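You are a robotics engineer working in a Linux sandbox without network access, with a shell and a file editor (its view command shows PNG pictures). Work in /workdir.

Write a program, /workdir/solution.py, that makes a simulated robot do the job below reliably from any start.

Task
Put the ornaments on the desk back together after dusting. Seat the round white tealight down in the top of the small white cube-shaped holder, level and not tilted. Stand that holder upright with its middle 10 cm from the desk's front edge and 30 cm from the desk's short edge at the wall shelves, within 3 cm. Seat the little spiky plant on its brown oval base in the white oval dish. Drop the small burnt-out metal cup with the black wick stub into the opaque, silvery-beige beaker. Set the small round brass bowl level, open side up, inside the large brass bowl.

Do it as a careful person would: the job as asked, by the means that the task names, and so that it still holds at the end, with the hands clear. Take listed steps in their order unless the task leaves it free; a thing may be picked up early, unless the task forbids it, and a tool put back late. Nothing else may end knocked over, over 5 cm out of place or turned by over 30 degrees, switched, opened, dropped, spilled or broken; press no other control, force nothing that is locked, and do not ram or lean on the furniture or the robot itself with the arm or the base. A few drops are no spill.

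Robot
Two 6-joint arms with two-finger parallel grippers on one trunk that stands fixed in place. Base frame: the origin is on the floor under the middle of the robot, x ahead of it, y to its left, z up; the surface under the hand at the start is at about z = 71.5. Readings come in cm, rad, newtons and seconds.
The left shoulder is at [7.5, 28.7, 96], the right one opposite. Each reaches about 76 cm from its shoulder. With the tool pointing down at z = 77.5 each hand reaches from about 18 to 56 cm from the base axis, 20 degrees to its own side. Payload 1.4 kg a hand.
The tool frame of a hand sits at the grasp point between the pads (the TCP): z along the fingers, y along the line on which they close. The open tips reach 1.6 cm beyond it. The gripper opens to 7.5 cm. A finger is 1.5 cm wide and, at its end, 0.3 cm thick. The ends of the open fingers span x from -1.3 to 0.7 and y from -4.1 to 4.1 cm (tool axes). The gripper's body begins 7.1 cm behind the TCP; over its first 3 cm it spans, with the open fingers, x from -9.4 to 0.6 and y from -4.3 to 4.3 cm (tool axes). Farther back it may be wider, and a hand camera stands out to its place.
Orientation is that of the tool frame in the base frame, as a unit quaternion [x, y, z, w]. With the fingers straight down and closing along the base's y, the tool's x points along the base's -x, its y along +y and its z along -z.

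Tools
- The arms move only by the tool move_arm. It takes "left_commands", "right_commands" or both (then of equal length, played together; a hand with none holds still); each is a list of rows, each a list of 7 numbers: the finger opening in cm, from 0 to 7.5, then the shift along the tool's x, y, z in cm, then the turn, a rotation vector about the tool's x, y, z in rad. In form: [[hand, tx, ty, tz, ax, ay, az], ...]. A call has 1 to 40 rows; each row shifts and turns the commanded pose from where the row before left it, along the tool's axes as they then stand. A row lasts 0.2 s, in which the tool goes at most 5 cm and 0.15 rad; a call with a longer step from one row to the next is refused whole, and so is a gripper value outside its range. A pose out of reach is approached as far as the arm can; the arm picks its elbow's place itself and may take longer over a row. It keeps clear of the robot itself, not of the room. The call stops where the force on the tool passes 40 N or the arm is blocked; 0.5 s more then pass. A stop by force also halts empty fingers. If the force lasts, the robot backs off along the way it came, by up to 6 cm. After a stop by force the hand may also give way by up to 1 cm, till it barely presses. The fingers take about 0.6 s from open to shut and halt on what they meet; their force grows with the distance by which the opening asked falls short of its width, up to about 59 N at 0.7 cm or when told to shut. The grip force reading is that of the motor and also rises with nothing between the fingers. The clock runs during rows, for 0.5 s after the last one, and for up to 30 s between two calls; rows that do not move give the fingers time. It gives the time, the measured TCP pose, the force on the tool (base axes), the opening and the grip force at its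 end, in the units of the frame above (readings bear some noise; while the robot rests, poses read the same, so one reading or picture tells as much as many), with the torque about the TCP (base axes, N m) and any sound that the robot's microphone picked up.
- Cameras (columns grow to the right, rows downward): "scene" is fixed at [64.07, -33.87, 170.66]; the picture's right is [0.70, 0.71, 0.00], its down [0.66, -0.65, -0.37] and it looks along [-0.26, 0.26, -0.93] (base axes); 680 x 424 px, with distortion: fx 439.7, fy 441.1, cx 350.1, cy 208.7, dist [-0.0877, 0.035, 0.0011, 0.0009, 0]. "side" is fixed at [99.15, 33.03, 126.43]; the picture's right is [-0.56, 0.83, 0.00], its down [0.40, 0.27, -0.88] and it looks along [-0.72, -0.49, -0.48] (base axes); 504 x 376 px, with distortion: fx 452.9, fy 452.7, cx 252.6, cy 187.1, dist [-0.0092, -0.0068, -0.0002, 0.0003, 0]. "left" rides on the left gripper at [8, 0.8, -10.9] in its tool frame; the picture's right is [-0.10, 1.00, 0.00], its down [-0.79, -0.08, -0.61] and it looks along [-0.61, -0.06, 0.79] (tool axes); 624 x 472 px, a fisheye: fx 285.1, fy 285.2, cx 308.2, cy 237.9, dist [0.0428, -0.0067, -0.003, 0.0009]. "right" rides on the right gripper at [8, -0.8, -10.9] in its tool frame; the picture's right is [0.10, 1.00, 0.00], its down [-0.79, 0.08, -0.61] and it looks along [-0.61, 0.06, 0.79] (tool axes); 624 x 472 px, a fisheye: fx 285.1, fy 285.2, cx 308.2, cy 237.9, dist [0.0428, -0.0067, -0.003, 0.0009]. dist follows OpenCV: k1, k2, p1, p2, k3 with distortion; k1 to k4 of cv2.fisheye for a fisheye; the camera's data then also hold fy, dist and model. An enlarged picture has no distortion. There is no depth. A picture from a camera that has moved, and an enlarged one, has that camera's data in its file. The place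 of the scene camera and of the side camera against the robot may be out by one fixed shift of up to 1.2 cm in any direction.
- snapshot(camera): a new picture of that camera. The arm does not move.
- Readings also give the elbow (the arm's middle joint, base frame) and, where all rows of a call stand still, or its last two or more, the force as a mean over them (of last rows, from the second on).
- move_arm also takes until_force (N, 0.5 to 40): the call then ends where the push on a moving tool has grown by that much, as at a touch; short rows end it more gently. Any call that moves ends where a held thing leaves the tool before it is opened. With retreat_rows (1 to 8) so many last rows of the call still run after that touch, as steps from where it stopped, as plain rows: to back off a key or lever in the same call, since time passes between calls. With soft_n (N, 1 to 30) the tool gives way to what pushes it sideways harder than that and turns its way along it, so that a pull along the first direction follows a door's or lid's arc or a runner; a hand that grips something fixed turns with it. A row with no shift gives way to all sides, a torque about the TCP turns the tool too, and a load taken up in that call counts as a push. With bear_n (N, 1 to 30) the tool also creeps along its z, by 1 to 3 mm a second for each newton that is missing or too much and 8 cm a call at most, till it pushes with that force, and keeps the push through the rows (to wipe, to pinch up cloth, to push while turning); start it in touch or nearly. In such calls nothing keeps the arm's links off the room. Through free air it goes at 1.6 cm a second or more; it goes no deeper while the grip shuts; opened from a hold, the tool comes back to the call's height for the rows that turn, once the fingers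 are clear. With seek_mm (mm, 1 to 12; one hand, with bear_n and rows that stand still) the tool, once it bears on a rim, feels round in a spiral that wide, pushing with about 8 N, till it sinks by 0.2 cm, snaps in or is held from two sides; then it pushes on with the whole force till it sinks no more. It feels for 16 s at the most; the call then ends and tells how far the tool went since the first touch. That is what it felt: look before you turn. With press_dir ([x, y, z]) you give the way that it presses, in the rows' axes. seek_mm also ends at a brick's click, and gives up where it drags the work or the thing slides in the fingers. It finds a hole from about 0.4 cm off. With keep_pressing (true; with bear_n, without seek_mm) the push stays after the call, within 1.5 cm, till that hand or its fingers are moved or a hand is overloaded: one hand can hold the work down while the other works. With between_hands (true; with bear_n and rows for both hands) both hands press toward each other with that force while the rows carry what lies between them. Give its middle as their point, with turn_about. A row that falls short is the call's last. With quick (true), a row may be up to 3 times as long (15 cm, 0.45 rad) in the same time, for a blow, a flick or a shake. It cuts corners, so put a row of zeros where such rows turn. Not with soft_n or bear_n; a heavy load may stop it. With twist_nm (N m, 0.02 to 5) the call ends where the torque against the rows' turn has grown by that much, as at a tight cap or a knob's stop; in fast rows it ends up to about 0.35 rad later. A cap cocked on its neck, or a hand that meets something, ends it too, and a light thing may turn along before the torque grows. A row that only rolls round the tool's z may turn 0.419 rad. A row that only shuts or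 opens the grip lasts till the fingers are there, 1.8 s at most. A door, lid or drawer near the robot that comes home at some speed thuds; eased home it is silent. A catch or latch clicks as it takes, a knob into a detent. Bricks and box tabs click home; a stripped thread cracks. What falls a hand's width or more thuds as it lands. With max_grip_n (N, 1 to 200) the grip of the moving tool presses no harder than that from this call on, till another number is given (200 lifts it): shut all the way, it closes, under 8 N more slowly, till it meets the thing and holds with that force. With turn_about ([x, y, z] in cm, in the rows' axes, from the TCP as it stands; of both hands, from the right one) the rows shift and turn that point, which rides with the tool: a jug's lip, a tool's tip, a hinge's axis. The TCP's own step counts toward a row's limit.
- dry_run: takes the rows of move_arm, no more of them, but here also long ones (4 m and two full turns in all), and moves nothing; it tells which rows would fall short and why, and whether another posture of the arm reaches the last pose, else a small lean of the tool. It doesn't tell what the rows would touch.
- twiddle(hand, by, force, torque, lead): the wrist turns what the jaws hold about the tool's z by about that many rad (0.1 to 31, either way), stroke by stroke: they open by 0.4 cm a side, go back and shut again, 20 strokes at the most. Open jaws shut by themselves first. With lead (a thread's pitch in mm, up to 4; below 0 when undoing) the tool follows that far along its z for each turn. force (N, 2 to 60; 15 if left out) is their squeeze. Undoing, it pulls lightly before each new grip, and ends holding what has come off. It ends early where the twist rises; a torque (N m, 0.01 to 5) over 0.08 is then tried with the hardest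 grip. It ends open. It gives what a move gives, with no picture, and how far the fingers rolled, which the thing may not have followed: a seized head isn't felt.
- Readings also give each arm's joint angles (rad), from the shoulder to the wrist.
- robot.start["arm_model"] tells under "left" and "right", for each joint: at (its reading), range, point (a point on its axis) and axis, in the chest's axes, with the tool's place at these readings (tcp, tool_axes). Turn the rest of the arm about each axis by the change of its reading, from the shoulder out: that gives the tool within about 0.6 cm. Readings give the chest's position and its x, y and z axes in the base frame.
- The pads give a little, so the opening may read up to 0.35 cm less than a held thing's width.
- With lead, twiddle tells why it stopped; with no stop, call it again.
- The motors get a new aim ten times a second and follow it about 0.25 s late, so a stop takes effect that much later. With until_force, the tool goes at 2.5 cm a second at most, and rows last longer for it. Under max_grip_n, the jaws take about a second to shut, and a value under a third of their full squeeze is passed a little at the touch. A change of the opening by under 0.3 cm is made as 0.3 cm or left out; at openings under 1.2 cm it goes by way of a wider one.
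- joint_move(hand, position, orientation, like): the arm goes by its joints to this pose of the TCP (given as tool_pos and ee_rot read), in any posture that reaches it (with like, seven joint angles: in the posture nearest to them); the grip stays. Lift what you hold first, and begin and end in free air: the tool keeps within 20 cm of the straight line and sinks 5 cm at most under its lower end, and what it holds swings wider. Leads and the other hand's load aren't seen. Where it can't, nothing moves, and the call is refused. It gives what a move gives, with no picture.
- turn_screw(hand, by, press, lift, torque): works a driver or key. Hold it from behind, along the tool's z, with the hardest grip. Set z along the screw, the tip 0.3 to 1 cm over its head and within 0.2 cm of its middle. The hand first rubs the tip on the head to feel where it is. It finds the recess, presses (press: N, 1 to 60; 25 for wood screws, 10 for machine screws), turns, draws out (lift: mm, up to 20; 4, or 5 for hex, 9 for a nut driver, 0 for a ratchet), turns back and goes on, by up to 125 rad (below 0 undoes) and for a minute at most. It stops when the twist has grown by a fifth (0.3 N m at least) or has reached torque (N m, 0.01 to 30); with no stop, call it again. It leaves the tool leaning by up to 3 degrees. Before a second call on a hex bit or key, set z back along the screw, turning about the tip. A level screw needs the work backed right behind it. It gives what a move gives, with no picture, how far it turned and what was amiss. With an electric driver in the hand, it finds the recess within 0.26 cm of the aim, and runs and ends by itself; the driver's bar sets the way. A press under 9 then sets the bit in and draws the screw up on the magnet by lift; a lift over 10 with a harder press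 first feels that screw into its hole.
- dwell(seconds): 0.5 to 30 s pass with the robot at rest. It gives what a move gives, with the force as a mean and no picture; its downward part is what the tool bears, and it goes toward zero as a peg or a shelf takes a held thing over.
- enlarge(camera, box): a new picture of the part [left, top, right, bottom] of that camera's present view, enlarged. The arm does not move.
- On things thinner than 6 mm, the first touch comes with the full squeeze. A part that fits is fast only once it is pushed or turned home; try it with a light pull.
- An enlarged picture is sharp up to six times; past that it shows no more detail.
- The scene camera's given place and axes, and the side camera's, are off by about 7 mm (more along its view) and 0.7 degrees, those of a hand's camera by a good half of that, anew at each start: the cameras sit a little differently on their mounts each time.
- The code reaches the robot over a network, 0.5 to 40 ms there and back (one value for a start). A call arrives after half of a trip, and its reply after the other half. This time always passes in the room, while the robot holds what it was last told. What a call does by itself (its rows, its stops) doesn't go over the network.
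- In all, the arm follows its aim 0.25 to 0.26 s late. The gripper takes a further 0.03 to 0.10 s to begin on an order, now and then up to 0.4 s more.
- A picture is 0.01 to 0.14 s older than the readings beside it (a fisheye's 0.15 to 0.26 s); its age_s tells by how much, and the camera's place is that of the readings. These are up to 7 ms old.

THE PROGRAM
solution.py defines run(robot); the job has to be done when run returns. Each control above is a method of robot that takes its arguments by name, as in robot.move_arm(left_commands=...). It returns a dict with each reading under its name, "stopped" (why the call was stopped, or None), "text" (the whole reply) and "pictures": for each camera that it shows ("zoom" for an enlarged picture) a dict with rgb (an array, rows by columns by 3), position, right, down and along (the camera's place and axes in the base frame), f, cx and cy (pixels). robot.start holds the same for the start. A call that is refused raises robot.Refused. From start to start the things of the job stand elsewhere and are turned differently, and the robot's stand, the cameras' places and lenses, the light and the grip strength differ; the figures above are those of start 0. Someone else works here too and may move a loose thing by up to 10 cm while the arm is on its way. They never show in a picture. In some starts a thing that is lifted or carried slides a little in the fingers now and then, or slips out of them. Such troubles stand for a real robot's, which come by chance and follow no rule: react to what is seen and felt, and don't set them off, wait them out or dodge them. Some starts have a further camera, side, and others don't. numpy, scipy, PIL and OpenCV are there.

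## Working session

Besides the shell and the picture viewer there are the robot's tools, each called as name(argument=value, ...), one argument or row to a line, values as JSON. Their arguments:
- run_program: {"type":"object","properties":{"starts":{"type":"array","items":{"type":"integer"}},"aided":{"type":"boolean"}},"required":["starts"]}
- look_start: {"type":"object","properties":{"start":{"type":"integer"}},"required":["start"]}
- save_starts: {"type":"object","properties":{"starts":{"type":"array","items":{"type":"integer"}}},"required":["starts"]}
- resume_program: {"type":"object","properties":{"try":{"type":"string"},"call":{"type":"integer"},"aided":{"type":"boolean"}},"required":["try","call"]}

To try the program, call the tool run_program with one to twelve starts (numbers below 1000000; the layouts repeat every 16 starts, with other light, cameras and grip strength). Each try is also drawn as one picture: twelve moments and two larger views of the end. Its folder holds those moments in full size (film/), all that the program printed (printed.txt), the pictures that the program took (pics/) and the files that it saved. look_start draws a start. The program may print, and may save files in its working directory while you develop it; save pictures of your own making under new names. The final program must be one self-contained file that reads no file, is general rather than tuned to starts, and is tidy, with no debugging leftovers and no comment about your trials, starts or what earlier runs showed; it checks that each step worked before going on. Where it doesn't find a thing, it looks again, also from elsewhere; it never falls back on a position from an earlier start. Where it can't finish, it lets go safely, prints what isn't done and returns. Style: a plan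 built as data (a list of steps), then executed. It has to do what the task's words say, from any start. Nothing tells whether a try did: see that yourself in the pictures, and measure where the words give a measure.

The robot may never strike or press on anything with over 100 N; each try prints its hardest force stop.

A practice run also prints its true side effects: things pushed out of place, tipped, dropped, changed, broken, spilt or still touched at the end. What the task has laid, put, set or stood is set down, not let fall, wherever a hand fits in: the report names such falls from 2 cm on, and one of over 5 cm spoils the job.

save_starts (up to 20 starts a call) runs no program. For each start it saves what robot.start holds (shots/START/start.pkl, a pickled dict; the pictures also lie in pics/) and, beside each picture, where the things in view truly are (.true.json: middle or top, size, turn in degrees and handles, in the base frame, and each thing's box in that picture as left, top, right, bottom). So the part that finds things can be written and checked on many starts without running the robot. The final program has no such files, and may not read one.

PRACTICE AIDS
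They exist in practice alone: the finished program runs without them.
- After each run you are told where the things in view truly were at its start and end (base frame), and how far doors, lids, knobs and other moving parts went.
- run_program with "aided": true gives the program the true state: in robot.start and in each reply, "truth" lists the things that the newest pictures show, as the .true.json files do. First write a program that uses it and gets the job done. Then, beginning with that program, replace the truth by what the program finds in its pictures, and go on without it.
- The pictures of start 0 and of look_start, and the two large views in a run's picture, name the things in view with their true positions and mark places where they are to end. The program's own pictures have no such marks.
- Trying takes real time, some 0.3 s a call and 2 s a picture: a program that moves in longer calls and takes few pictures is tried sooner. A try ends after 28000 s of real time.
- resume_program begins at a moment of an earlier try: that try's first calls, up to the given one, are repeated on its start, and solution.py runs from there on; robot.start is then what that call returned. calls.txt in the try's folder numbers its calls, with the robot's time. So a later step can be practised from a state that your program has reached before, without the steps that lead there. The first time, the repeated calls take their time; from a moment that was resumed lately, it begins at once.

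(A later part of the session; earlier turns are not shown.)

```bash
cd /workdir && cat dev/p1_geom.py dev/p5_map.py
```

```text
"""Put the ornaments on the desk back together.

The fixed camera maps the desk. A hand's camera is matched against that map before every close
move, which gives the hand's true pose and notices things that were moved. The job is the list
PLAN; each step is checked by sight and repeated if it does not hold.

Lengths are in cm, angles in rad, poses are 4 x 4 matrices in the frame of the map.
"""
from collections import Counter, defaultdict
from dataclasses import dataclass, field, replace
from functools import cached_property
from itertools import product

import cv2
import numpy as np
from scipy.spatial.transform import Rotation

DESK_Z = 71.5
UP = np.array([0.0, 0.0, 1.0])
DEG = np.pi / 180
WIDE_OPEN = 7.5


class Trouble(Exception):
    """What was seen or felt does not agree with what the step expects."""


class Moved(Trouble):
    """A thing was found again somewhere else, so the move has to be planned anew."""


# ---------------------------------------------------------------- geometry

def turn(vector):
    return Rotation.from_rotvec(vector).as_matrix()


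def turn_vector(matrix):
    return Rotation.from_matrix(matrix).as_rotvec()


def pose(position=(0, 0, 0), rotation=np.eye(3)):
    position, rotation = np.asarray(position, float), np.asarray(rotation, float)
    out = np.zeros(np.broadcast_shapes(position.shape[:-1], rotation.shape[:-2]) + (4, 4))
    out[..., :3, :3], out[..., :3, 3], out[..., 3, 3] = rotation, position, 1
    return out


def standing(x, y, z, yaw=0.0):
    return pose([x, y, z], turn(yaw * UP))


def turns(angles):
    return pose(rotation=turn(np.outer(angles, UP)))


def inverse(placed):
    back = np.swapaxes(placed[..., :3, :3], -1, -2)
    return pose(-(back @ placed[..., :3, 3:])[..., 0], back)


def carry(placed, points):
    """Points given in a pose's own frame, seen from outside."""
    points = np.asarray(points, float)
    if placed.ndim == 2:
        return points @ placed[:3, :3].T + placed[:3, 3]
    return points @ np.swapaxes(placed[..., :3, :3], -1, -2) + placed[..., None, :3, 3]


def shifted(placed, shift):
    out = placed.copy()
    out[..., :3, 3] += shift
    return out


def nudged(placed, change, pivot):
    """A pose shifted by change[:3] and turned by change[3:] about a point."""
    return pose(pivot + change[:3], turn(change[3:])) @ pose(-pivot) @ placed


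def nudge_between(a, b, pivot):
    """The change that nudges pose a onto pose b."""
    motion = b @ inverse(a)
    return np.r_[carry(motion, pivot) - pivot, turn_vector(motion[:3, :3])]


def yaw_of(placed):
    return np.arctan2(placed[1, 0], placed[0, 0])


def upright(placed):
    return standing(*placed[:2, 3], DESK_Z, yaw_of(placed))


def tilt_of(placed):
    return np.arccos(np.clip(placed[2, 2], -1, 1))


def swing_of(placed):
    return -np.arcsin(placed[2, 0])


def length(vectors):
    return np.linalg.norm(vectors, axis=-1)


def unit(vectors):
    return vectors / (length(vectors)[..., None] + 1e-12)


def wrap(angle):
    return (angle + np.pi) % (2 * np.pi) - np.pi


# ---------------------------------------------------------------- the things

@dataclass
class Shape:
    """An upright body made of level rings (half length, half width, height), foot first."""
    wall: list
    rims: list = field(default_factory=list)      # rings that show as lines from above
    hollow: list = field(default_factory=list)    # inner rings, floor first
    marks: list = field(default_factory=list)     # rings that show inside the hollow
    power: float = 2                              # 2 is round or oval, more is squarer
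    symmetry: float = 0                           # turn after which it looks the same; 0: any
    tuft: "Shape" = None
    offset: float = 0                             # of the rings' middle along x
    brown: bool = False                           # told from its own shadow by hue
    rough: float = 0                              # how far the real outline strays from the rings

    @property
    def height(self):
        return self.wall[-1][2]

    @property
    def floor(self):
        return self.hollow[0][2]

    @property
    def radius(self):
        return max(ring[0] for ring in self.wall) * 2 ** (0.5 - 1 / self.power)

    def ring(self, a, b, z, count=48):
        angle = (np.arange(count) + 0.5) * 2 * np.pi / count
        c, s = np.cos(angle), np.sin(angle)
        k = (abs(c) ** self.power + abs(s) ** self.power) ** (-1 / self.power)
        return np.c_[self.offset + a * c * k, b * s * k, np.full(count, z)]

    def beyond(self, rings, points):
        """Level distance of points outside a stack of rings; negative inside."""
        a, b, z = np.transpose(rings)
        x, y = abs(points[..., 0] - self.offset), abs(points[..., 1])
        a, b = np.interp(points[..., 2], z, a), np.interp(points[..., 2], z, b)
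        size = ((x / a) ** self.power + (y / b) ** self.power) ** (1 / self.power) + 1e-9
        slope = np.hypot((x / a / size) ** (self.power - 1) / a, (y / b / size) ** (self.power - 1) / b)
        return np.maximum((size - 1) / (slope + 1e-9), -b)

    def distance(self, points, filled=False):
        """Rough distance of points from the material, or from the filled body; negative within it."""
        side, above = self.beyond(self.wall, points), points[..., 2] - self.height
        if self.hollow and not filled:
            side = np.maximum(side, np.minimum(-self.beyond(self.hollow, points), points[..., 2] - self.floor))
        above = np.maximum(above, self.wall[0][2] - points[..., 2])
        gap = np.where((side > 0) & (above > 0), np.hypot(side, above), np.maximum(side, above))
        return np.minimum(gap, self.tuft.distance(points)) if self.tuft else gap

    @cached_property
    def skin(self):
        """Points of the wall in rows by height, with their outward normals."""
        a, b, z = np.transpose(self.wall)
        levels = np.linspace(z[0], z[-1], max(4, int(2.5 * (z[-1] - z[0]))))
        grid = np.array([self.ring(np.interp(h, z, a), np.interp(h, z, b), h) for h in levels])
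        around = np.roll(grid, -1, 1) - np.roll(grid, 1, 1)
        return grid, unit(np.cross(around, np.gradient(grid, axis=0)))

    @cached_property
    def points(self):
        """A few points of the outside, enough to keep it clear of other things."""
        rings = [self.ring(*ring, 16) for ring in self.wall]
        return np.vstack(rings + [self.tuft.points] if self.tuft else rings)

    def swung(self, angle):
        """The body turned about its widest place, its +x end down."""
        return nudged(np.eye(4), np.array([0, 0, 0, 0, angle, 0]), UP * max(self.wall)[2])

    def outline(self, eye):
        """Points on the lines seen from eye, and the lines' directions there."""
        grid, normals = self.skin
        facing = (normals * unit(eye - grid)).sum(-1)
        points, tangents = [], []
        for after, step in ((np.roll(facing, -1, 1), np.roll(grid, -1, 1) - grid),
                            (np.r_[facing[1:], facing[-1:]], np.r_[grid[1:], grid[-1:]] - grid)):
            flips = facing * after < 0
            share = facing[flips] / (facing[flips] - after[flips])
            points.append(grid[flips] + share[:, None] * step[flips])
            tangents.append(unit(np.cross(normals[flips], eye - points[-1])))
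        for ring in [self.wall[0]] + self.rims + self.marks:
            line = self.ring(*ring, 96 if ring[0] > 7 else 48)
            shown = facing[0] > 0.1 if ring is self.wall[0] else np.ones(len(line), bool)
            if ring in self.marks:
                exits = line + (eye - line) * (self.height - ring[2]) / max(eye[2] - ring[2], 1e-3)
                shown = self.beyond(self.hollow, exits) < -0.12
            points.append(line[shown])
            tangents.append(unit(np.roll(line, -1, 0) - np.roll(line, 1, 0))[shown])
        return np.vstack(points), np.vstack(tangents)

    def hides(self, points, eye):
        """Which points lie behind the body."""
        ways = unit(eye - points)
        nearest = ((UP * self.height / 2 - points) * ways).sum(1)
        span = np.hypot(self.radius, self.height) * np.linspace(-1, 1, 48)
        path = points[:, None] + np.maximum(nearest[:, None] + span, 0.15)[..., None] * ways[:, None]
        low = path[..., 2] < self.height
        inside = (self.beyond(self.wall, path) < 0.1) & (path[..., 2] > 0)
        if not self.hollow:
            return (inside & low).any(1)
        return ((inside[:, 1:] != inside[:, :-1]) & low[:, 1:]).any(1)


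class DeskShape:
    """The desk's front edge (along -y) and its short edge (along x), from their corner."""
    THICKNESS = 2.5
    brown, rough, symmetry = False, 0, 2 * np.pi

    def outline(self, eye):
        points, tangents = [], []
        for along, reach, face_shows in ((np.array([0, -1.0, 0]), 100, eye[0] < 0),
                                         (np.array([1.0, 0, 0]), 38, eye[1] > 0)):
            points.append(np.arange(1.0, reach)[:, None] * along - UP * self.THICKNESS * face_shows)
            tangents.append(np.tile(along, (reach - 1, 1)))
        return np.vstack(points), np.vstack(tangents)


class FingersShape:
    """The edges of the wide open fingers that their own camera sees, in the tool frame."""
    SLICES = np.array([(-3.0, -3.65, 1.54), (-2.0, -3.09, 1.12), (-1.0, -2.44, 0.72),
                       (0.0, -1.83, 0.55), (0.8, -1.15, 0.4), (1.6, -0.45, 0.26)])
    brown, rough = False, 0

    def outline(self, eye):
        z = np.arange(-2.9, 1.55, 0.2)
        low, thick = (np.interp(z, self.SLICES[:, 0], column) for column in self.SLICES.T[1:])
        pad, share = np.full(len(z), WIDE_OPEN / 2), np.linspace(0.2, 0.8, 4)[:, None]
        corner = np.array([0.7, WIDE_OPEN / 2, 1.6])
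        edges = [np.c_[np.full(len(z), 0.7), pad + thick, z], np.c_[low, pad, z],
                 corner + share * [-1.15, 0, 0], corner + share * [0, 0.3, 0]]
        edges += [edge * [1, -1, 1] for edge in edges]
        return np.vstack(edges), np.vstack([unit(np.gradient(edge, axis=0)) for edge in edges])


SHAPES = {
    "tealight": Shape(wall=[(1.88, 1.88, 0), (1.9, 1.9, 1.5)], rims=[(1.89, 1.89, 1.5)],
                      hollow=[(1.84, 1.84, 1.27), (1.85, 1.85, 1.5)], marks=[(1.84, 1.84, 1.27)]),
    "burnt-out cup": Shape(wall=[(1.84, 1.84, 0), (1.86, 1.86, 1.5)], rims=[(1.85, 1.85, 1.5)],
                           hollow=[(1.8, 1.8, 0.05), (1.82, 1.82, 1.5)], marks=[(0.57, 0.57, 0.15)]),
    "holder": Shape(wall=[(2.3, 2.3, 0), (2.63, 2.63, 6.0)], rims=[(2.58, 2.58, 5.83), (2.25, 2.25, 5.9)],
                    hollow=[(2.1, 2.1, 3.8), (2.24, 2.24, 6.0)], marks=[(2.1, 2.1, 3.95)],
                    power=18, symmetry=np.pi / 2),
    "plant": Shape(wall=[(3.3, 1.65, 0), (4.8, 2.6, 1.5), (5.1, 2.7, 3.0), (5.3, 2.9, 4.5), (4.6, 2.4, 5.6),
                         (2.0, 0.9, 6.5), (0.3, 0.2, 6.9)], symmetry=np.pi, offset=-0.1, brown=True, rough=0.25,
                   tuft=Shape(wall=[(0.7, 0.7, 6.0), (1.2, 1.2, 8.5), (2.8, 2.8, 11.5)], offset=3.0)),
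    "dish": Shape(wall=[(6.2, 3.3, 0), (8.45, 4.85, 2.0), (9.75, 5.38, 4.0), (9.8, 5.35, 5.45)],
                  rims=[(9.78, 5.35, 5.45)], symmetry=np.pi, rough=0.12,
                  hollow=[(5.0, 2.75, 0.6), (7.9, 4.2, 2.2), (9.2, 4.95, 4.0), (9.5, 5.1, 5.5)]),
    "beaker": Shape(wall=[(3.2, 3.2, 0), (4.05, 4.05, 1.5), (4.18, 4.18, 4.0), (4.14, 4.14, 7.0), (3.95, 3.95, 9.5)],
                    rims=[(3.95, 3.95, 9.5), (3.7, 3.7, 9.5)], hollow=[(3.4, 3.4, 0.8), (3.7, 3.7, 9.5)], rough=0.1),
    "small bowl": Shape(wall=[(2.9, 2.9, 0), (5.3, 5.3, 1.3), (6.45, 6.45, 2.7), (7.15, 7.15, 4), (7.6, 7.6, 5.35)],
                        rims=[(7.6, 7.6, 5.35)], rough=0.12,
                        hollow=[(2.7, 2.7, 0.3), (5.1, 5.1, 1.5), (6.25, 6.25, 2.8), (7.35, 7.35, 5.35)]),
    "large bowl": Shape(wall=[(4.2, 4.2, 0), (7.45, 7.45, 1.8), (9.2, 9.2, 3.8), (10.15, 10.15, 5.7),
                              (10.65, 10.65, 7.5)], rims=[(10.65, 10.65, 7.5)], rough=0.15,
                        hollow=[(3.8, 3.8, 0.4), (7.3, 7.3, 2.1), (9, 9, 3.9), (9.9, 9.9, 5.7), (10.35, 10.35, 7.5)]),
    "desk": DeskShape(),
    "fingers": FingersShape(),
}

# One finger as slices (z, least x, greatest x, thickness) in the tool frame, tip first.
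FINGER = np.array([(1.6, -0.8, 0.7, 0.3), (0.0, -2.4, 0.7, 0.55), (-1.5, -3.8, 0.7, 0.95),
                   (-3.0, -5.6, 0.7, 1.55), (-4.4, -9.4, 0.7, 2.3), (-6.0, -9.4, 0.7, 2.3)])


def finger_points(gap, side):
    z = np.linspace(FINGER[0, 0], FINGER[-1, 0], 9)
    low, high, thick = (np.interp(-z, -FINGER[:, 0], column) for column in FINGER.T[1:])
    return np.array([(low[i] + share * (high[i] - low[i]), side * (gap / 2 + outer * thick[i]), z[i])
                     for i, share, outer in product(range(len(z)), (0, 0.5, 1), (0, 1))])


BODY_POINTS = np.array(list(product(np.linspace(-9.4, 0.6, 5), np.linspace(-4.3, 4.3, 5), (-6.6, -9.0))))
REAR_POINTS = np.array(list(product((7.3, 9.0, 10.7), (-2.2, 0, 2.2), (-10.3, -13.0)))
                       + list(product((1.5, 4.5), (-1, 1), (-11.7,)))
                       + list(product((-8.0, -4.3, -0.6), (-3.5, 3.5), (-14.0, -19.0))))
SIGHT_POINTS = np.vstack([np.linspace((8, 0, -10.9), aim, 8)[1:5] for aim in ((0, -3, 1.6), (0, 3, 1.6), (3, 0, 1.6))])


def hand_points(gap):
    return np.vstack([finger_points(gap, -1), finger_points(gap, 1), BODY_POINTS, REAR_POINTS])


# ---------------------------------------------------------------- the map

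FOUND = 0.5                                       # support that a thing needs to count as found
CONFIRMED = 0.4                                   # support that it needs where it has just been put
DOUBTFUL = 0.3                                    # support under which it is looked for nearby
GONE = 0.18                                       # support under which it is surely not there
SWINGS = np.array([-40, -20, 20, 35, 50, 65]) * DEG     # by which a lopsided thing may turn between the pads
PLAY_IN_GRIP = np.array([0.0, 0.04, 0.25, 2 * DEG, 4 * DEG, 1.5 * DEG])

# Searches for a hand's pose: how much higher each begins and how wide its rounds are, in units of the doubt.
SEARCHES = ((0, ()), (0, (1, 0.3)), (-1.2, (1, 0.3)), (1.2, (1, 0.3)), (0, (2, 0.6, 0.2)), (0, (3, 1, 0.3)))


class Map:
    """Where the desk and the things are, kept up to date from the cameras."""

    def __init__(self, robot):
        self.robot = robot
        self.cameras = [camera for camera in ("scene", "side") if camera in robot.start["pictures"]]
        self.fixed_pose = None                    # of the fixed camera, once it is fitted to the things
        self.places = {}
        self.contents = {}                        # things seen from close by in their containers, in those frames
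        self.last_seen = {}
        self.missed = Counter()                   # how often a hand's camera did not see a thing at its place
        self.rough = set()                        # things that only a hand's camera has seen at their places

    def riders(self, name):
        return [content for content in self.contents if CONTAINERS[content] == name]

    def with_riders(self, name):
        return [name, *self.riders(name)]

    def put(self, name, placed):
        """Note a thing's place, turned as little as its looks allow; what it holds goes with it."""
        options = placed @ likenesses(name)
        placed = options[(options[:, :3, 0] @ self.last_seen.get(name, placed)[:3, 0]).argmax()]
        self.places[name] = self.last_seen[name] = placed
        for rider in self.riders(name):
            self.places[rider] = self.last_seen[rider] = placed @ self.contents[rider]

    def remembered(self, name):
        return [upright(self.last_seen[name])] if name in self.last_seen else []

    def fixed_view(self):
        """The whole picture of the first fixed camera that shows the desk, and enlargements of the work area."""
        for camera in self.cameras:
            whole = Picture(self.robot.snapshot(camera=camera)["pictures"][camera])
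            view = View([whole], whole.stated_pose if self.fixed_pose is None else self.fixed_pose)
            desk = self.places["desk"] if "desk" in self.places else find_desk(view)
            if desk is not None:
                break
        else:
            raise Trouble("the desk's corner is not seen")
        self.places["desk"], self.cameras = desk, [camera]
        area = view.pixels(whole, carry(desk, list(product(np.arange(-3, 42, 3), np.arange(-92, 4, 3), [0, 8]))))
        area, size = area[whole.shows(area)], np.array(whole.free.shape[::-1])
        low, span, tile = area.min(0), np.ptp(area, axis=0), size * 0.35
        counts = np.ceil(span / (tile - 12)).astype(int)
        for index in product(*map(range, counts)):
            corner = np.clip(low + (np.array(index) + 0.5) * span / counts - tile / 2, 0, size - tile)
            if ((area > corner + 8) & (area < corner + tile - 8)).all(1).sum() > 5:
                box = np.r_[corner, corner + tile].astype(int).tolist()
                view.add(Picture(self.robot.enlarge(camera=camera, box=box)["pictures"]["zoom"]))
        return view

    def survey(self):
        """Find every thing anew with the fixed camera. Small things in containers do not show to it."""
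        view = self.fixed_view()
        self.find_all(view)
        if self.fixed_pose is None:
            self.fit_camera(view)
            self.find_all(view)
        keep("survey", view, self.places)  # DEV

    def fit_camera(self, view):
        """Take the fixed camera's height and tilt from the known sizes of the things."""
        spreads = {name: freedom_of(name, 1.5) for name in self.places}
        middle = carry(self.places["desk"], [15, -40, 0])
        view.fit(self.places, spreads, spread_of(0, 1.5, 0.7 * DEG), middle, reaches=(7, 5, 5, 4, 3, 3))
        self.fixed_pose, self.last_seen = view.camera, dict(self.places)

    def find_all(self, view):
        overhead, desk = Overhead(view, 8), desk_colour(view, self.places)
        self.places, self.rough = {"desk": self.places["desk"]}, set()
        for name in SEARCH_ORDER:
            others = without(self.places, [name])
            allowed = [None, CONTAINERS.get(name)] if SHAPES[name].radius > 3 and name not in self.places else [None]
            guesses = [guess for guess in overhead.guesses(name, desk) + self.remembered(name)
                       if container_of(name, {**others, name: guess}) in allowed]
            placed, score = find_thing(view, name, others, guesses)
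            note("survey", name, score, placed)  # DEV
            if score > (FOUND + 0.2 if name in self.places else FOUND):
                self.contents.pop(name, None)
                self.put(name, placed)

    def find_near(self, view, name, middle, reach=13, least=FOUND):
        """Look for a thing around a point in a hand's view."""
        if view.camera[2, 3] < DESK_Z + SHAPES[name].height + 4:
            return False
        x, y = middle[:2]
        reach += SHAPES[name].radius
        others = without(self.places, self.with_riders(name))
        overhead = Overhead(view, 8, (x - 2 * reach, x + 2 * reach, y - 2 * reach, y + 2 * reach))
        guesses = overhead.guesses(name, desk_colour(view, others)) + self.remembered(name)
        guesses += [placed for other, placed in others.items() if fits_in(name, other)]
        guesses = [guess for guess in guesses if length(guess[:2, 3] - middle[:2]) < reach
                   and (view.slant(guess[:3, 3]) < 38 * DEG or not container_of(name, {**others, name: guess}))]
        placed, score = find_thing(view, name, others, guesses)
        note("find_near", name, score, placed)  # DEV
        if score > least:
            self.put(name, placed)
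            self.rough.add(name)
            self.contents.pop(name, None)
            if is_home(name, self.places):
                self.contents[name] = inverse(self.places[CONTAINERS[name]]) @ self.places[name]
        return score > least

    def carry_along(self, arm, view):
        for name, held in arm.load.items():
            self.places[name] = self.last_seen[name] = view.camera @ inverse(arm.mount) @ held

    def watch_load(self, arm, view):
        """Measure how far the carried thing has slid down or swung between the pads."""
        self.carry_along(arm, view)
        name, *riders = arm.load
        into = inverse(pinch(view.camera @ inverse(arm.mount)))
        places = {other: into @ placed for other, placed in self.places.items()}
        whole, hinge, results = View(view.pictures[:1], into @ view.camera), np.zeros(3), []
        shape, desk = SHAPES[name], desk_colour(view, self.places)
        slips = list(product(np.arange(0, max(places[name][2, 3] + shape.height, 0) + 0.8, 0.5), [0]))
        slips += product((0, 0.7), SWINGS if shape.tuft else ())
        for slide, swing in slips:
            start = {other: shifted(placed, -slide * UP * (other in arm.load)) for other, placed in places.items()}
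            start[name] = start[name] @ shape.swung(swing)
            placed, backed, shown = whole.refined(name, start, PLAY_IN_GRIP, 0.4, hinge)
            backed = backed * (shown > 0.1) - 0.04 * (slide > 0) - 0.015 * slide - 0.1 * (swing != 0)
            results.append((backed + tuft_shown(whole, name, placed, desk), backed, placed))
        _, backed, places[name] = max(results, key=lambda result: result[0])
        if backed > DOUBTFUL:
            if len(view.pictures) > 1:
                View(view.pictures, whole.camera).fit(places, {name: PLAY_IN_GRIP / 2}, hinge=hinge)
            arm.load[name] = arm.mount @ inverse(whole.camera) @ places[name]
            arm.load.update({rider: arm.load[name] @ self.contents[rider] for rider in riders})
            self.carry_along(arm, view)
        note("load", name, [result[0] for result in results], arm.load[name])  # DEV

    def slack(self, names):
        return {name: freedom_of(name, 0.8 if name in self.rough else 0.15) for name in names}

    def supports(self, view, names, places):
        """The support of each thing that is well in view, and the mean over all."""
        seen = {name: view.support(name, places) for name in names}
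        weights = [shown for _, shown in seen.values()]
        mean = np.dot([backed for backed, _ in seen.values()], weights) / max(sum(weights), 0.5)
        return {name: backed for name, (backed, shown) in seen.items() if shown > 0.3}, mean

    def locate_hand(self, arm, view):
        """Find the camera's pose from the things in view; tells the support of each."""
        names = list(without(self.places, [*arm.load, *self.contents]))
        pivot, doubt, results = arm.tool[:3, 3], arm.doubt(), []
        for rise, widths in SEARCHES:
            trial = View(view.pictures[:1], shifted(view.camera, rise * doubt[2] * UP))
            for width in widths:
                self.carry_along(arm, trial)
                lines = [line for name in names for line in trial.lines(name, self.places)]
                spread = doubt * width * [1, 1, 0.3 if rise else 1, 1, 1, 1]
                change = trial.search(lines, self.places, spread, pivot, max(width, 0.3))
                trial.camera = nudged(trial.camera, -change, pivot)
            self.carry_along(arm, trial)
            places = dict(self.places)
            trial.fit(places, self.slack(names), doubt, pivot, view.camera)
            supports, mean = self.supports(trial, names, places)
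            surprise = length(nudge_between(view.camera, trial.camera, pivot) / doubt)
            results.append((mean - 0.012 * surprise, trial.camera, supports))
            if len(results) >= 4 and max(result[0] for result in results) > 0.55:
                break
        mean, view.camera, supports = max(results, key=lambda result: result[0])
        note("locate", [round(result[0], 2) for result in results], {name[:5]: round(value, 2) for name, value in supports.items()})  # DEV
        if mean < 0.35:
            raise Trouble(f"the {arm.side} hand's view does not match the map")
        self.carry_along(arm, view)
        return supports

    def check(self, view, name, backed, needed):
        """Look for a thing nearby if it does not show at its place; tells whether it was moved."""
        was = self.places[name]
        if backed > DOUBTFUL or name == "desk" or (view.slant(was[:3, 3]) > 65 * DEG and not needed):
            return False
        if self.find_near(view, name, was[:3, 3]):
            return difference(was, self.places[name])[0] > 1.5
        if backed < GONE and (needed or self.missed[name] < 2):
            self.missed[name] += 1
            raise Trouble(f"the {name} is not where it was")
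        return False

    def look(self, arm, focus=None, enlarged=False):
        """Correct the hand's pose, its load's and that of the thing in focus. Gives the view and what was moved."""
        view = arm.view()
        supports = self.locate_hand(arm, view)
        arm.correct(view.camera @ inverse(arm.mount))
        if focus in supports.keys() - {"desk"}:
            placed, supports[focus], _ = view.refined(focus, self.places, freedom_of(focus, 0.4))
            if supports[focus] > DOUBTFUL:
                self.put(focus, placed)
        moved = [name for name, backed in supports.items() if self.check(view, name, backed, name == focus)]
        if enlarged:
            arm.enlarge(view, carry(self.places[focus], UP * SHAPES[focus].height))
            places = dict(self.places)
            view.fit(places, self.slack([*supports, focus]), spread_of(0.2, 0.2, 0.5 * DEG, 0.5 * DEG), arm.tool[:3, 3])
            self.put(focus, places[focus])
            arm.correct(view.camera @ inverse(arm.mount))
        if arm.load:
            self.watch_load(arm, view)
        keep("look", view, self.places, arm)  # DEV
        return view, moved
```

```bash
cd /workdir && cat dev/p4_arm.py && cat dev/harness.py
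```

```text
# ---------------------------------------------------------------- reach and room

SIDES = {"left": 1, "right": -1}
SHOULDER = np.array([6.0, 30.0, 96.0])            # of the left arm, on its first axis
WRIST = np.array([-4.3, 0.0, -16.7])              # where the last two axes cross, in the tool frame
UPPER_ARM, FOREARM, WRIST_LINK = 26.4, 25.2, 7.38
CLUTTER = ((30.5, 7.5), (40.0, 13.0), (50.0, 25.0))   # behind this depth, other things stand this high
PRESSING = 8.0                                    # in N; less may be the friction of the joints
ABOVE_ALL = DESK_Z + 15                           # a hand at this height clears the things wherever they stand
OUT_OF_REACH = "out of reach"


def leaning(tilt=0.0, lean=0.0):
    """Fingers down, tilted ahead within the plane of the pads and leant to the left."""
    return turn([lean, 0, 0]) @ turn([0, -tilt, 0]) @ np.diag([-1.0, 1.0, -1.0])


def from_shoulder(side, tools):
    return tools[..., :3, 3] + tools[..., :3, :3] @ WRIST - SHOULDER * [1, SIDES[side], 1]


def reach_margin(side, tools):
    """How far the joints stay from their limits at these tool poses; negative out of reach."""
    wrist, along = from_shoulder(side, tools), tools[..., :3, 2]
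    out = unit(wrist * [1, 1, 0])
    pitch = np.arctan2((along * out).sum(-1), -along[..., 2])
    ahead = length(wrist[..., :2]) - 2.0 - WRIST_LINK * np.sin(pitch)
    height = wrist[..., 2] + WRIST_LINK * np.cos(pitch)
    span = np.hypot(ahead, height)
    bend = np.arccos(np.clip((span ** 2 - UPPER_ARM ** 2 - FOREARM ** 2) / (2 * UPPER_ARM * FOREARM), -1, 1))
    shoulder = np.arctan2(ahead, height) - np.arctan2(FOREARM * np.sin(bend), UPPER_ARM + FOREARM * np.cos(bend))
    wrist_pitch = np.pi - pitch - shoulder - bend - 0.24
    lean_axis = out * np.cos(pitch)[..., None] + UP * np.sin(pitch)[..., None]
    roll = np.arccos(np.clip(-(tools[..., :3, 0] * lean_axis).sum(-1), -1, 1))
    return np.min([(UPPER_ARM + FOREARM - 1 - span) / 15, 2.7 - bend, 1.536 - abs(wrist_pitch), 2.06 - roll], 0)


def heading(side, tool):
    """The tool's yaw, counted from the arm's plane so that it turns the way the wrist can."""
    x, y, _ = from_shoulder(side, tool)
    plane = np.arctan2(y, x)
    return plane + wrap(np.arctan2(-tool[0, 1], tool[1, 1]) - plane)


def drawn_in(side, tool, most):
    """A tool pose brought nearer to the shoulder, where the wrist has more play."""
    out = from_shoulder(side, tool) * [1, 1, 0]
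    return shifted(tool, -np.clip(length(out) - 26, 0, most) * unit(out))


def difference(a, b):
    return length(b[:3, 3] - a[:3, 3]), length(turn_vector(a[:3, :3].T @ b[:3, :3]))


def between(side, start, goal, step):
    """Tool poses along a straight line, at most step cm apart."""
    first, last = heading(side, start), heading(side, goal)
    bare = turn(-first * UP) @ start[:3, :3]
    rest = turn_vector(turn(-last * UP) @ goal[:3, :3] @ bare.T)
    count = int(max(difference(start, goal)[0] / step, (abs(last - first) + length(rest)) / min(0.12, 0.06 * step))) + 1
    share = np.arange(1, count + 1)[:, None] / count
    return pose(start[:3, 3] + share * (goal[:3, 3] - start[:3, 3]),
                turn((first + share * (last - first)) * UP) @ turn(share * rest) @ bare)


def way_out(tools):
    """The upward direction within the plane of the pads."""
    closing = tools[..., :3, 1]
    return unit(UP - closing * closing[..., 2:])


def pinch(tool):
    """The frame between the pads, with y along the closing line and z along the way out."""
    closing, up = tool[:3, 1], way_out(tool)
    return pose(carry(tool, UP), np.c_[np.cross(closing, up), closing, up])


def clearance(points, places, factors=None):
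    """The least distance of each set of points from the desk, what is on it, and the trunk.

    The distance from a thing named in factors counts that many times; only their hollows are open.
    """
    factors = factors or {}
    gaps = np.minimum(np.maximum(points[..., 0] - 13, abs(points[..., 1]) - 36),
                      (points[..., 2] - DESK_Z) * factors.get("desk", 1))
    depth = carry(inverse(places["desk"]), points)[..., 0] if "desk" in places else np.zeros(gaps.shape)
    for name, placed in places.items():
        if name != "desk":
            shape, own = SHAPES[name], carry(inverse(placed), points)
            near = length(own[..., :2]) < shape.radius + 8
            gaps[near] = np.minimum(gaps[near], shape.distance(own[near], name not in factors) * factors.get(name, 1))
            depth[length(own[..., :2]) < shape.radius] = 0
    for begins, height in CLUTTER:
        gaps = np.minimum(gaps, np.maximum(begins - depth, points[..., 2] - DESK_Z - height) + 0.5)
    return gaps.min(-1)


# ---------------------------------------------------------------- an arm

class Arm:
    """One arm with its hand and camera. Its readings are corrected by what the camera sees."""

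    def __init__(self, robot, side):
        self.robot, self.side = robot, side
        self.read(robot.start)
        self.opening = WIDE_OPEN
        self.offset, self.twist = np.zeros(3), np.eye(3)      # from the readings to the map
        self.checked_at = None                                # the reading at the last correction
        self.mount = inverse(self.reading) @ Picture(robot.start["pictures"][side]).stated_pose
        self.stated_mount, self.seen_mounts = self.mount, []
        self.load = {}                                        # what it carries, in the tool frame

    def read(self, reply):
        rotation = Rotation.from_quat(reply[self.side + "_ee_rot"]).as_matrix()
        self.reading = pose(reply[self.side + "_tool_pos"], rotation)
        self.gap = reply[self.side + "_finger_gap"]
        self.presses = reply[self.side + "_force"][2] > PRESSING

    @property
    def tool(self):
        return pose(self.reading[:3, 3] + self.offset, self.twist @ self.reading[:3, :3])

    @property
    def park_pose(self):
        sign = SIDES[self.side]
        return standing(18, 52 * sign, 99, 60 * DEG * sign) @ pose(rotation=leaning())

    @property
    def parked(self):
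        return difference(self.reading, self.park_pose)[0] < 6

    def correct(self, tool):
        self.offset = tool[:3, 3] - self.reading[:3, 3]
        self.twist = tool[:3, :3] @ self.reading[:3, :3].T
        self.checked_at = self.reading

    def doubt(self):
        """How far the hand may be from where it is believed to be."""
        if self.checked_at is None:
            shift, angle = 1.5, 3 * DEG
        else:
            distance, turned = difference(self.checked_at, self.reading)
            way = min(1.0, distance / 30 + turned)
            shift, angle = 0.2 + 0.6 * way, (0.6 + 2.4 * way) * DEG
        return spread_of(shift, min(shift, 1.0), angle, angle)

    def margin(self, tools):
        """The reach margin at tool poses of the map."""
        return reach_margin(self.side, pose(tools[..., :3, 3] - self.offset, self.twist.T @ tools[..., :3, :3]))

    def points(self):
        """Points of the hand and its load, in the tool frame."""
        loads = [carry(placed, SHAPES[name].points) for name, placed in self.load.items()]
        return np.vstack([hand_points(self.gap)] + loads)

    def send(self, rows, **options):
        """Play rows of six numbers; tells why the arm stopped early, if it did."""
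        for first in range(0, len(rows), 40):
            commands = [[float(self.opening), *map(float, row)] for row in rows[first:first + 40]]
            reply = self.robot.move_arm(**{self.side + "_commands": commands}, **options)
            self.read(reply)
            if reply["stopped"]:
                return reply["stopped"]
            if OUT_OF_REACH in reply["text"]:
                self.read(self.robot.dwell(seconds=0.6))
                return OUT_OF_REACH
        return None

    def grip(self, opening, **options):
        self.opening = opening
        self.send(np.zeros((1, 6)), **options)

    def follow(self, corners, step, **options):
        """Go through tool poses on straight lines, pausing at each, and let the arm settle."""
        rows, here = [], self.tool
        for corner in corners:
            for there in between(self.side, here, corner, step):
                change = inverse(here) @ there
                rows.append(np.r_[change[:3, 3], turn_vector(change[:3, :3])])
                here = there
            rows.append(np.zeros(6))
        return self.send(rows + [np.zeros(6)] * 2, **options)

    def error(self, goal):
        """The shift that the load's foot, or else the TCP, lacks to a tool pose, and the angle."""
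        point = next(iter(self.load.values()), np.eye(4))[:3, 3]
        return carry(goal, point) - carry(self.tool, point), difference(self.tool, goal)[1]

    def is_at(self, goal, level, height, angle=3.5 * DEG):
        shift, off = self.error(goal)
        return length(shift[:2]) < level and abs(shift[2]) < height and off < angle

    def move(self, goal, level, height, stride, most_force):
        """Go to a pose nearby, adding to the command until the soft joints have followed.

        The hand goes down by at most stride at a time, so that it is set right on the way.
        """
        for _ in range(6 + int(length(self.error(goal)[0]) / stride)):
            if self.presses or self.is_at(goal, level, height, 2.5 * DEG):
                break
            shift, angle = self.error(goal)
            left = shift * max(0, 1 - stride / max(-shift[2], 1e-6))
            aim = shifted(goal, -left) if angle > 2 * DEG else shifted(self.tool, shift - left)
            guard = {"until_force": most_force} if shift[2] < -0.3 else {}
            stopped = self.follow([aim], 1.0, **guard)
            if stopped:
                return stopped
        return None

    def ease(self):
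        """Draw the command up until the hand presses no longer; tells whether it did press."""
        pressed = self.presses
        for _ in range(6):
            if self.presses:
                self.follow([shifted(self.tool, 0.8 * UP)], 1.0)
        return pressed

    def route(self, goal, places, reserve):
        """The corners of a way to a pose that keeps clear of everything and in reach; a load is carried low."""
        start, points, others = self.tool, self.points(), without(places, self.load)
        lowest = min(start[2, 3], goal[2, 3]) if self.load else ABOVE_ALL
        best, found = -np.inf, None
        for inward, lift in product((0, 4, 8, 15), np.arange(0, 20, 1.5)):
            detour = 0.1 * (inward + lift)
            if best > -detour:
                continue
            up, over = (shifted(end, UP * max(0, lowest + lift - end[2, 3])) for end in (start, goal))
            corners = [up, *(drawn_in(self.side, end, inward) for end in (up, over) if inward), over, goal]
            legs = [between(self.side, a, b, 2.0) for a, b in zip([start] + corners, corners)]
            room = clearance(carry(np.vstack(legs[1:-1]), points), others).min() - (2.3 if self.load else 4.0)
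            lack = np.minimum(self.margin(np.vstack(legs)) - reserve, 0)
            score = min(room, 0) + 20 * (lack.min() + lack.mean()) - detour
            if score > best:
                best, found = score, corners
        return found

    def travel(self, goal, places):
        for reserve in (0.03, 0.1, 0.2):
            corners = self.route(goal, places, reserve)
            lifting, crossing = (0.8, 1.8) if self.load else (1.8, 3.5)
            stopped = self.follow(corners[:1], lifting) if corners[0][2, 3] > self.tool[2, 3] + 2 else None
            stopped = stopped or self.follow(corners, crossing)
            if not stopped or (stopped == OUT_OF_REACH and self.is_at(goal, 2.5, 2.5, 8 * DEG)):
                return
            if stopped != OUT_OF_REACH:
                break
        raise Trouble(f"the {self.side} arm stopped on its way ({stopped})")

    def park(self, places):
        if not self.parked:
            self.twist = np.eye(3)
            self.travel(shifted(self.park_pose, self.offset), places)

    def vantage(self, point, places):
        """The cost of the best tool pose from which the camera looks down on a point, and that pose."""
        *shift, yaw, tilt = np.random.default_rng(0).uniform([-24, -22, 16, -110, -15], [14, 22, 30, 110, 25], (6000, 5)).T
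        tools = pose(np.transpose(shift) + [*point[:2], DESK_Z],
                     turn(np.outer(yaw * DEG, UP)) @ turn(np.outer(tilt * DEG, [0, -1, 0])) @ leaning())
        cameras = tools @ self.mount
        seen = carry(inverse(cameras), [point])[:, 0]
        across, down = seen[:, :2].T / np.maximum(seen[:, 2], 1e-6)
        slant = np.arccos(unit(cameras[:, :3, 3] - point) @ UP)
        costs = (np.maximum(slant / DEG - 12, 0) / 5 + length(seen) / 12 + abs(across) + abs(down + 0.45)
                 + length(tools[:, :3, 3] - self.tool[:3, 3]) / 40 + length(tools[:, :3, 1] - self.tool[:3, 1]) / 2)
        able = (self.margin(tools) > 0.12) & (abs(across) < 0.7) & (abs(down + 0.5) < 0.3)
        for index in np.flatnonzero(able)[np.argsort(costs[able])][:60]:
            if clearance(carry(tools[index], hand_points(WIDE_OPEN)), places) > 4:
                return costs[index], tools[index]
        return np.inf, None

    def photograph(self, box=None):
        if box is None:
            return Picture(self.robot.snapshot(camera=self.side)["pictures"][self.side])
        return Picture(self.robot.enlarge(camera=self.side, box=box)["pictures"]["zoom"])

    def without_hand(self, picture):
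        body = np.r_[BODY_POINTS * [1, 1.3, 1], [[0, -3, -16], [0, 3, -16]]]
        for points in (finger_points(self.gap, -1), finger_points(self.gap, 1), body):
            picture.cover(carry(inverse(self.mount), points))
        return picture

    def measure_mount(self, picture):
        """Find from the open fingers where the camera really sits on the hand."""
        freedom = spread_of(0.4, 0.5, 0.4 * DEG, 0.4 * DEG)
        fingers, backed, _ = View([picture], self.stated_mount).refined("fingers", {"fingers": np.eye(4)}, freedom, 1)
        self.seen_mounts.append((backed, inverse(fingers) @ self.stated_mount))
        backed, mount = max(self.seen_mounts, key=lambda seen: seen[0])
        if backed > 0.6:
            self.mount = mount

    def view(self):
        picture = self.photograph()
        if self.gap > WIDE_OPEN - 0.1:
            self.measure_mount(picture)
        return View([self.without_hand(picture)], self.tool @ self.mount)

    def enlarge(self, view, point, half=105):
        whole = view.pictures[0]
        height, width = whole.free.shape
        column, row = np.clip(view.pixels(whole, point), half, [width - half, height - half]).astype(int).tolist()
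        view.add(self.without_hand(self.photograph([column - half, row - half, column + half, row + half])))


# ---- DEV harness
import pickle, time, traceback
np.set_printoptions(precision=2, suppress=True, linewidth=200)
_LOG = open("log.txt", "w"); _KEPT = []; _STATE = {"n": 0, "t": 0, "truth": None, "pic": 0}
def _fmt(v):
    if isinstance(v, np.ndarray) and v.shape == (4, 4): return f"{v[:3,3]} yaw {yaw_of(v)/DEG:.0f} tilt {tilt_of(v)/DEG:.1f}"
    if isinstance(v, (float, np.floating)): return f"{v:.2f}"
    if isinstance(v, (list, tuple)): return "[" + " ".join(map(_fmt, v)) + "]"
    if isinstance(v, dict): return "{" + " ".join(f"{k}:{_fmt(x)}" for k, x in v.items()) + "}"
    return str(v)
def note(*a): print(f"#{_STATE['n']} {_STATE['t']:.0f}s", *map(_fmt, a), file=_LOG, flush=True)
def keep(tag, view, places, arm=None):
    _KEPT.append(dict(tag=tag, n=_STATE["n"], camera=view.camera.copy(), places={k: v.copy() for k, v in places.items()}, truth=_STATE["truth"],
        pics=[p.data for p in view.pictures], arm=arm and dict(side=arm.side, gap=arm.gap, tool=arm.tool, reading=arm.reading, mount=arm.mount, load=dict(arm.load))))
    if arm: note("drift", arm.offset, turn_vector(arm.twist) / DEG, "tool", arm.tool[:3, 3])
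_init = Picture.__init__
def _init2(self, data):
    _init(self, data); self.data = {k: v for k, v in data.items() if k != "rgb"}
Picture.__init__ = _init2
class _Spy:
    def __init__(s, robot): s._r = robot; s.start = robot.start; s.Refused = robot.Refused
    def __getattr__(s, name):
        def call(**k):
            r = getattr(s._r, name)(**k); _STATE["n"] += 1; _STATE["t"] = r.get("t", _STATE["t"])
            for p in r.get("pictures", {}).values(): p["call"] = _STATE["n"]; _STATE["pic"] += 1; p["index"] = _STATE["pic"]
            if name == "snapshot" and r.get("truth"): _STATE["truth"] = r["truth"]
            if name == "move_arm":
                h = "left" if "left_commands" in k else "right"; rows = np.array(k[h + "_commands"])
                print(f"   m{_STATE['n']} {h[0]} n={len(rows)} g={rows[0,0]:.1f} d={rows[:,1:4].sum(0)} pos={r[h+'_tool_pos']} F={r[h+'_force']} gap={r[h+'_finger_gap']} gf={r[h+'_finger_force']}",
                      r["stopped"] or "", "REACH " + str([v for x, v in r.items() if "out of reach" in x]) + str(r[h + "_joint angles"]) if "out of reach" in r["text"] else "", [x for x in r if "sound" in x and r[x]] and str([r[x] for x in r if "sound" in x]) or "", file=_LOG, flush=True)
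            return r
        return call
SLIPS = []
_send = Arm.send; _RNG = np.random.default_rng()
def _send2(self, rows, **options):
    name = next(iter(self.load), None)
    if name in SLIPS and len(rows) > 7 and not options and self.opening == 0 and _RNG.random() < (0.25 if len(rows) < 11 else 1):
        SLIPS.remove(name); k = int(_RNG.integers(3, min(len(rows), 38) - 3)); gap = min(self.gap + 0.7, 7.5)
        commands = [[0.0 if i < k else float(gap), *map(float, row)] for i, row in enumerate(rows[:k + 3])]
        self.read(self.robot.move_arm(**{self.side + "_commands": commands})); _send(self, np.zeros((4, 6)))
        note("INJECT", name, k, len(rows), self.tool[:3, 3]); return "the held thing left the tool"
    return _send(self, rows, **options)
Arm.send = _send2
_run = run
def run(robot):
    t0 = time.time()
    try: _run(_Spy(robot))
    except Exception: note(traceback.format_exc()); print(traceback.format_exc()[-400:])
    finally:
        pickle.dump(_KEPT, open("kept.pkl", "wb")); note("real", time.time() - t0, "cpu", time.process_time())
```

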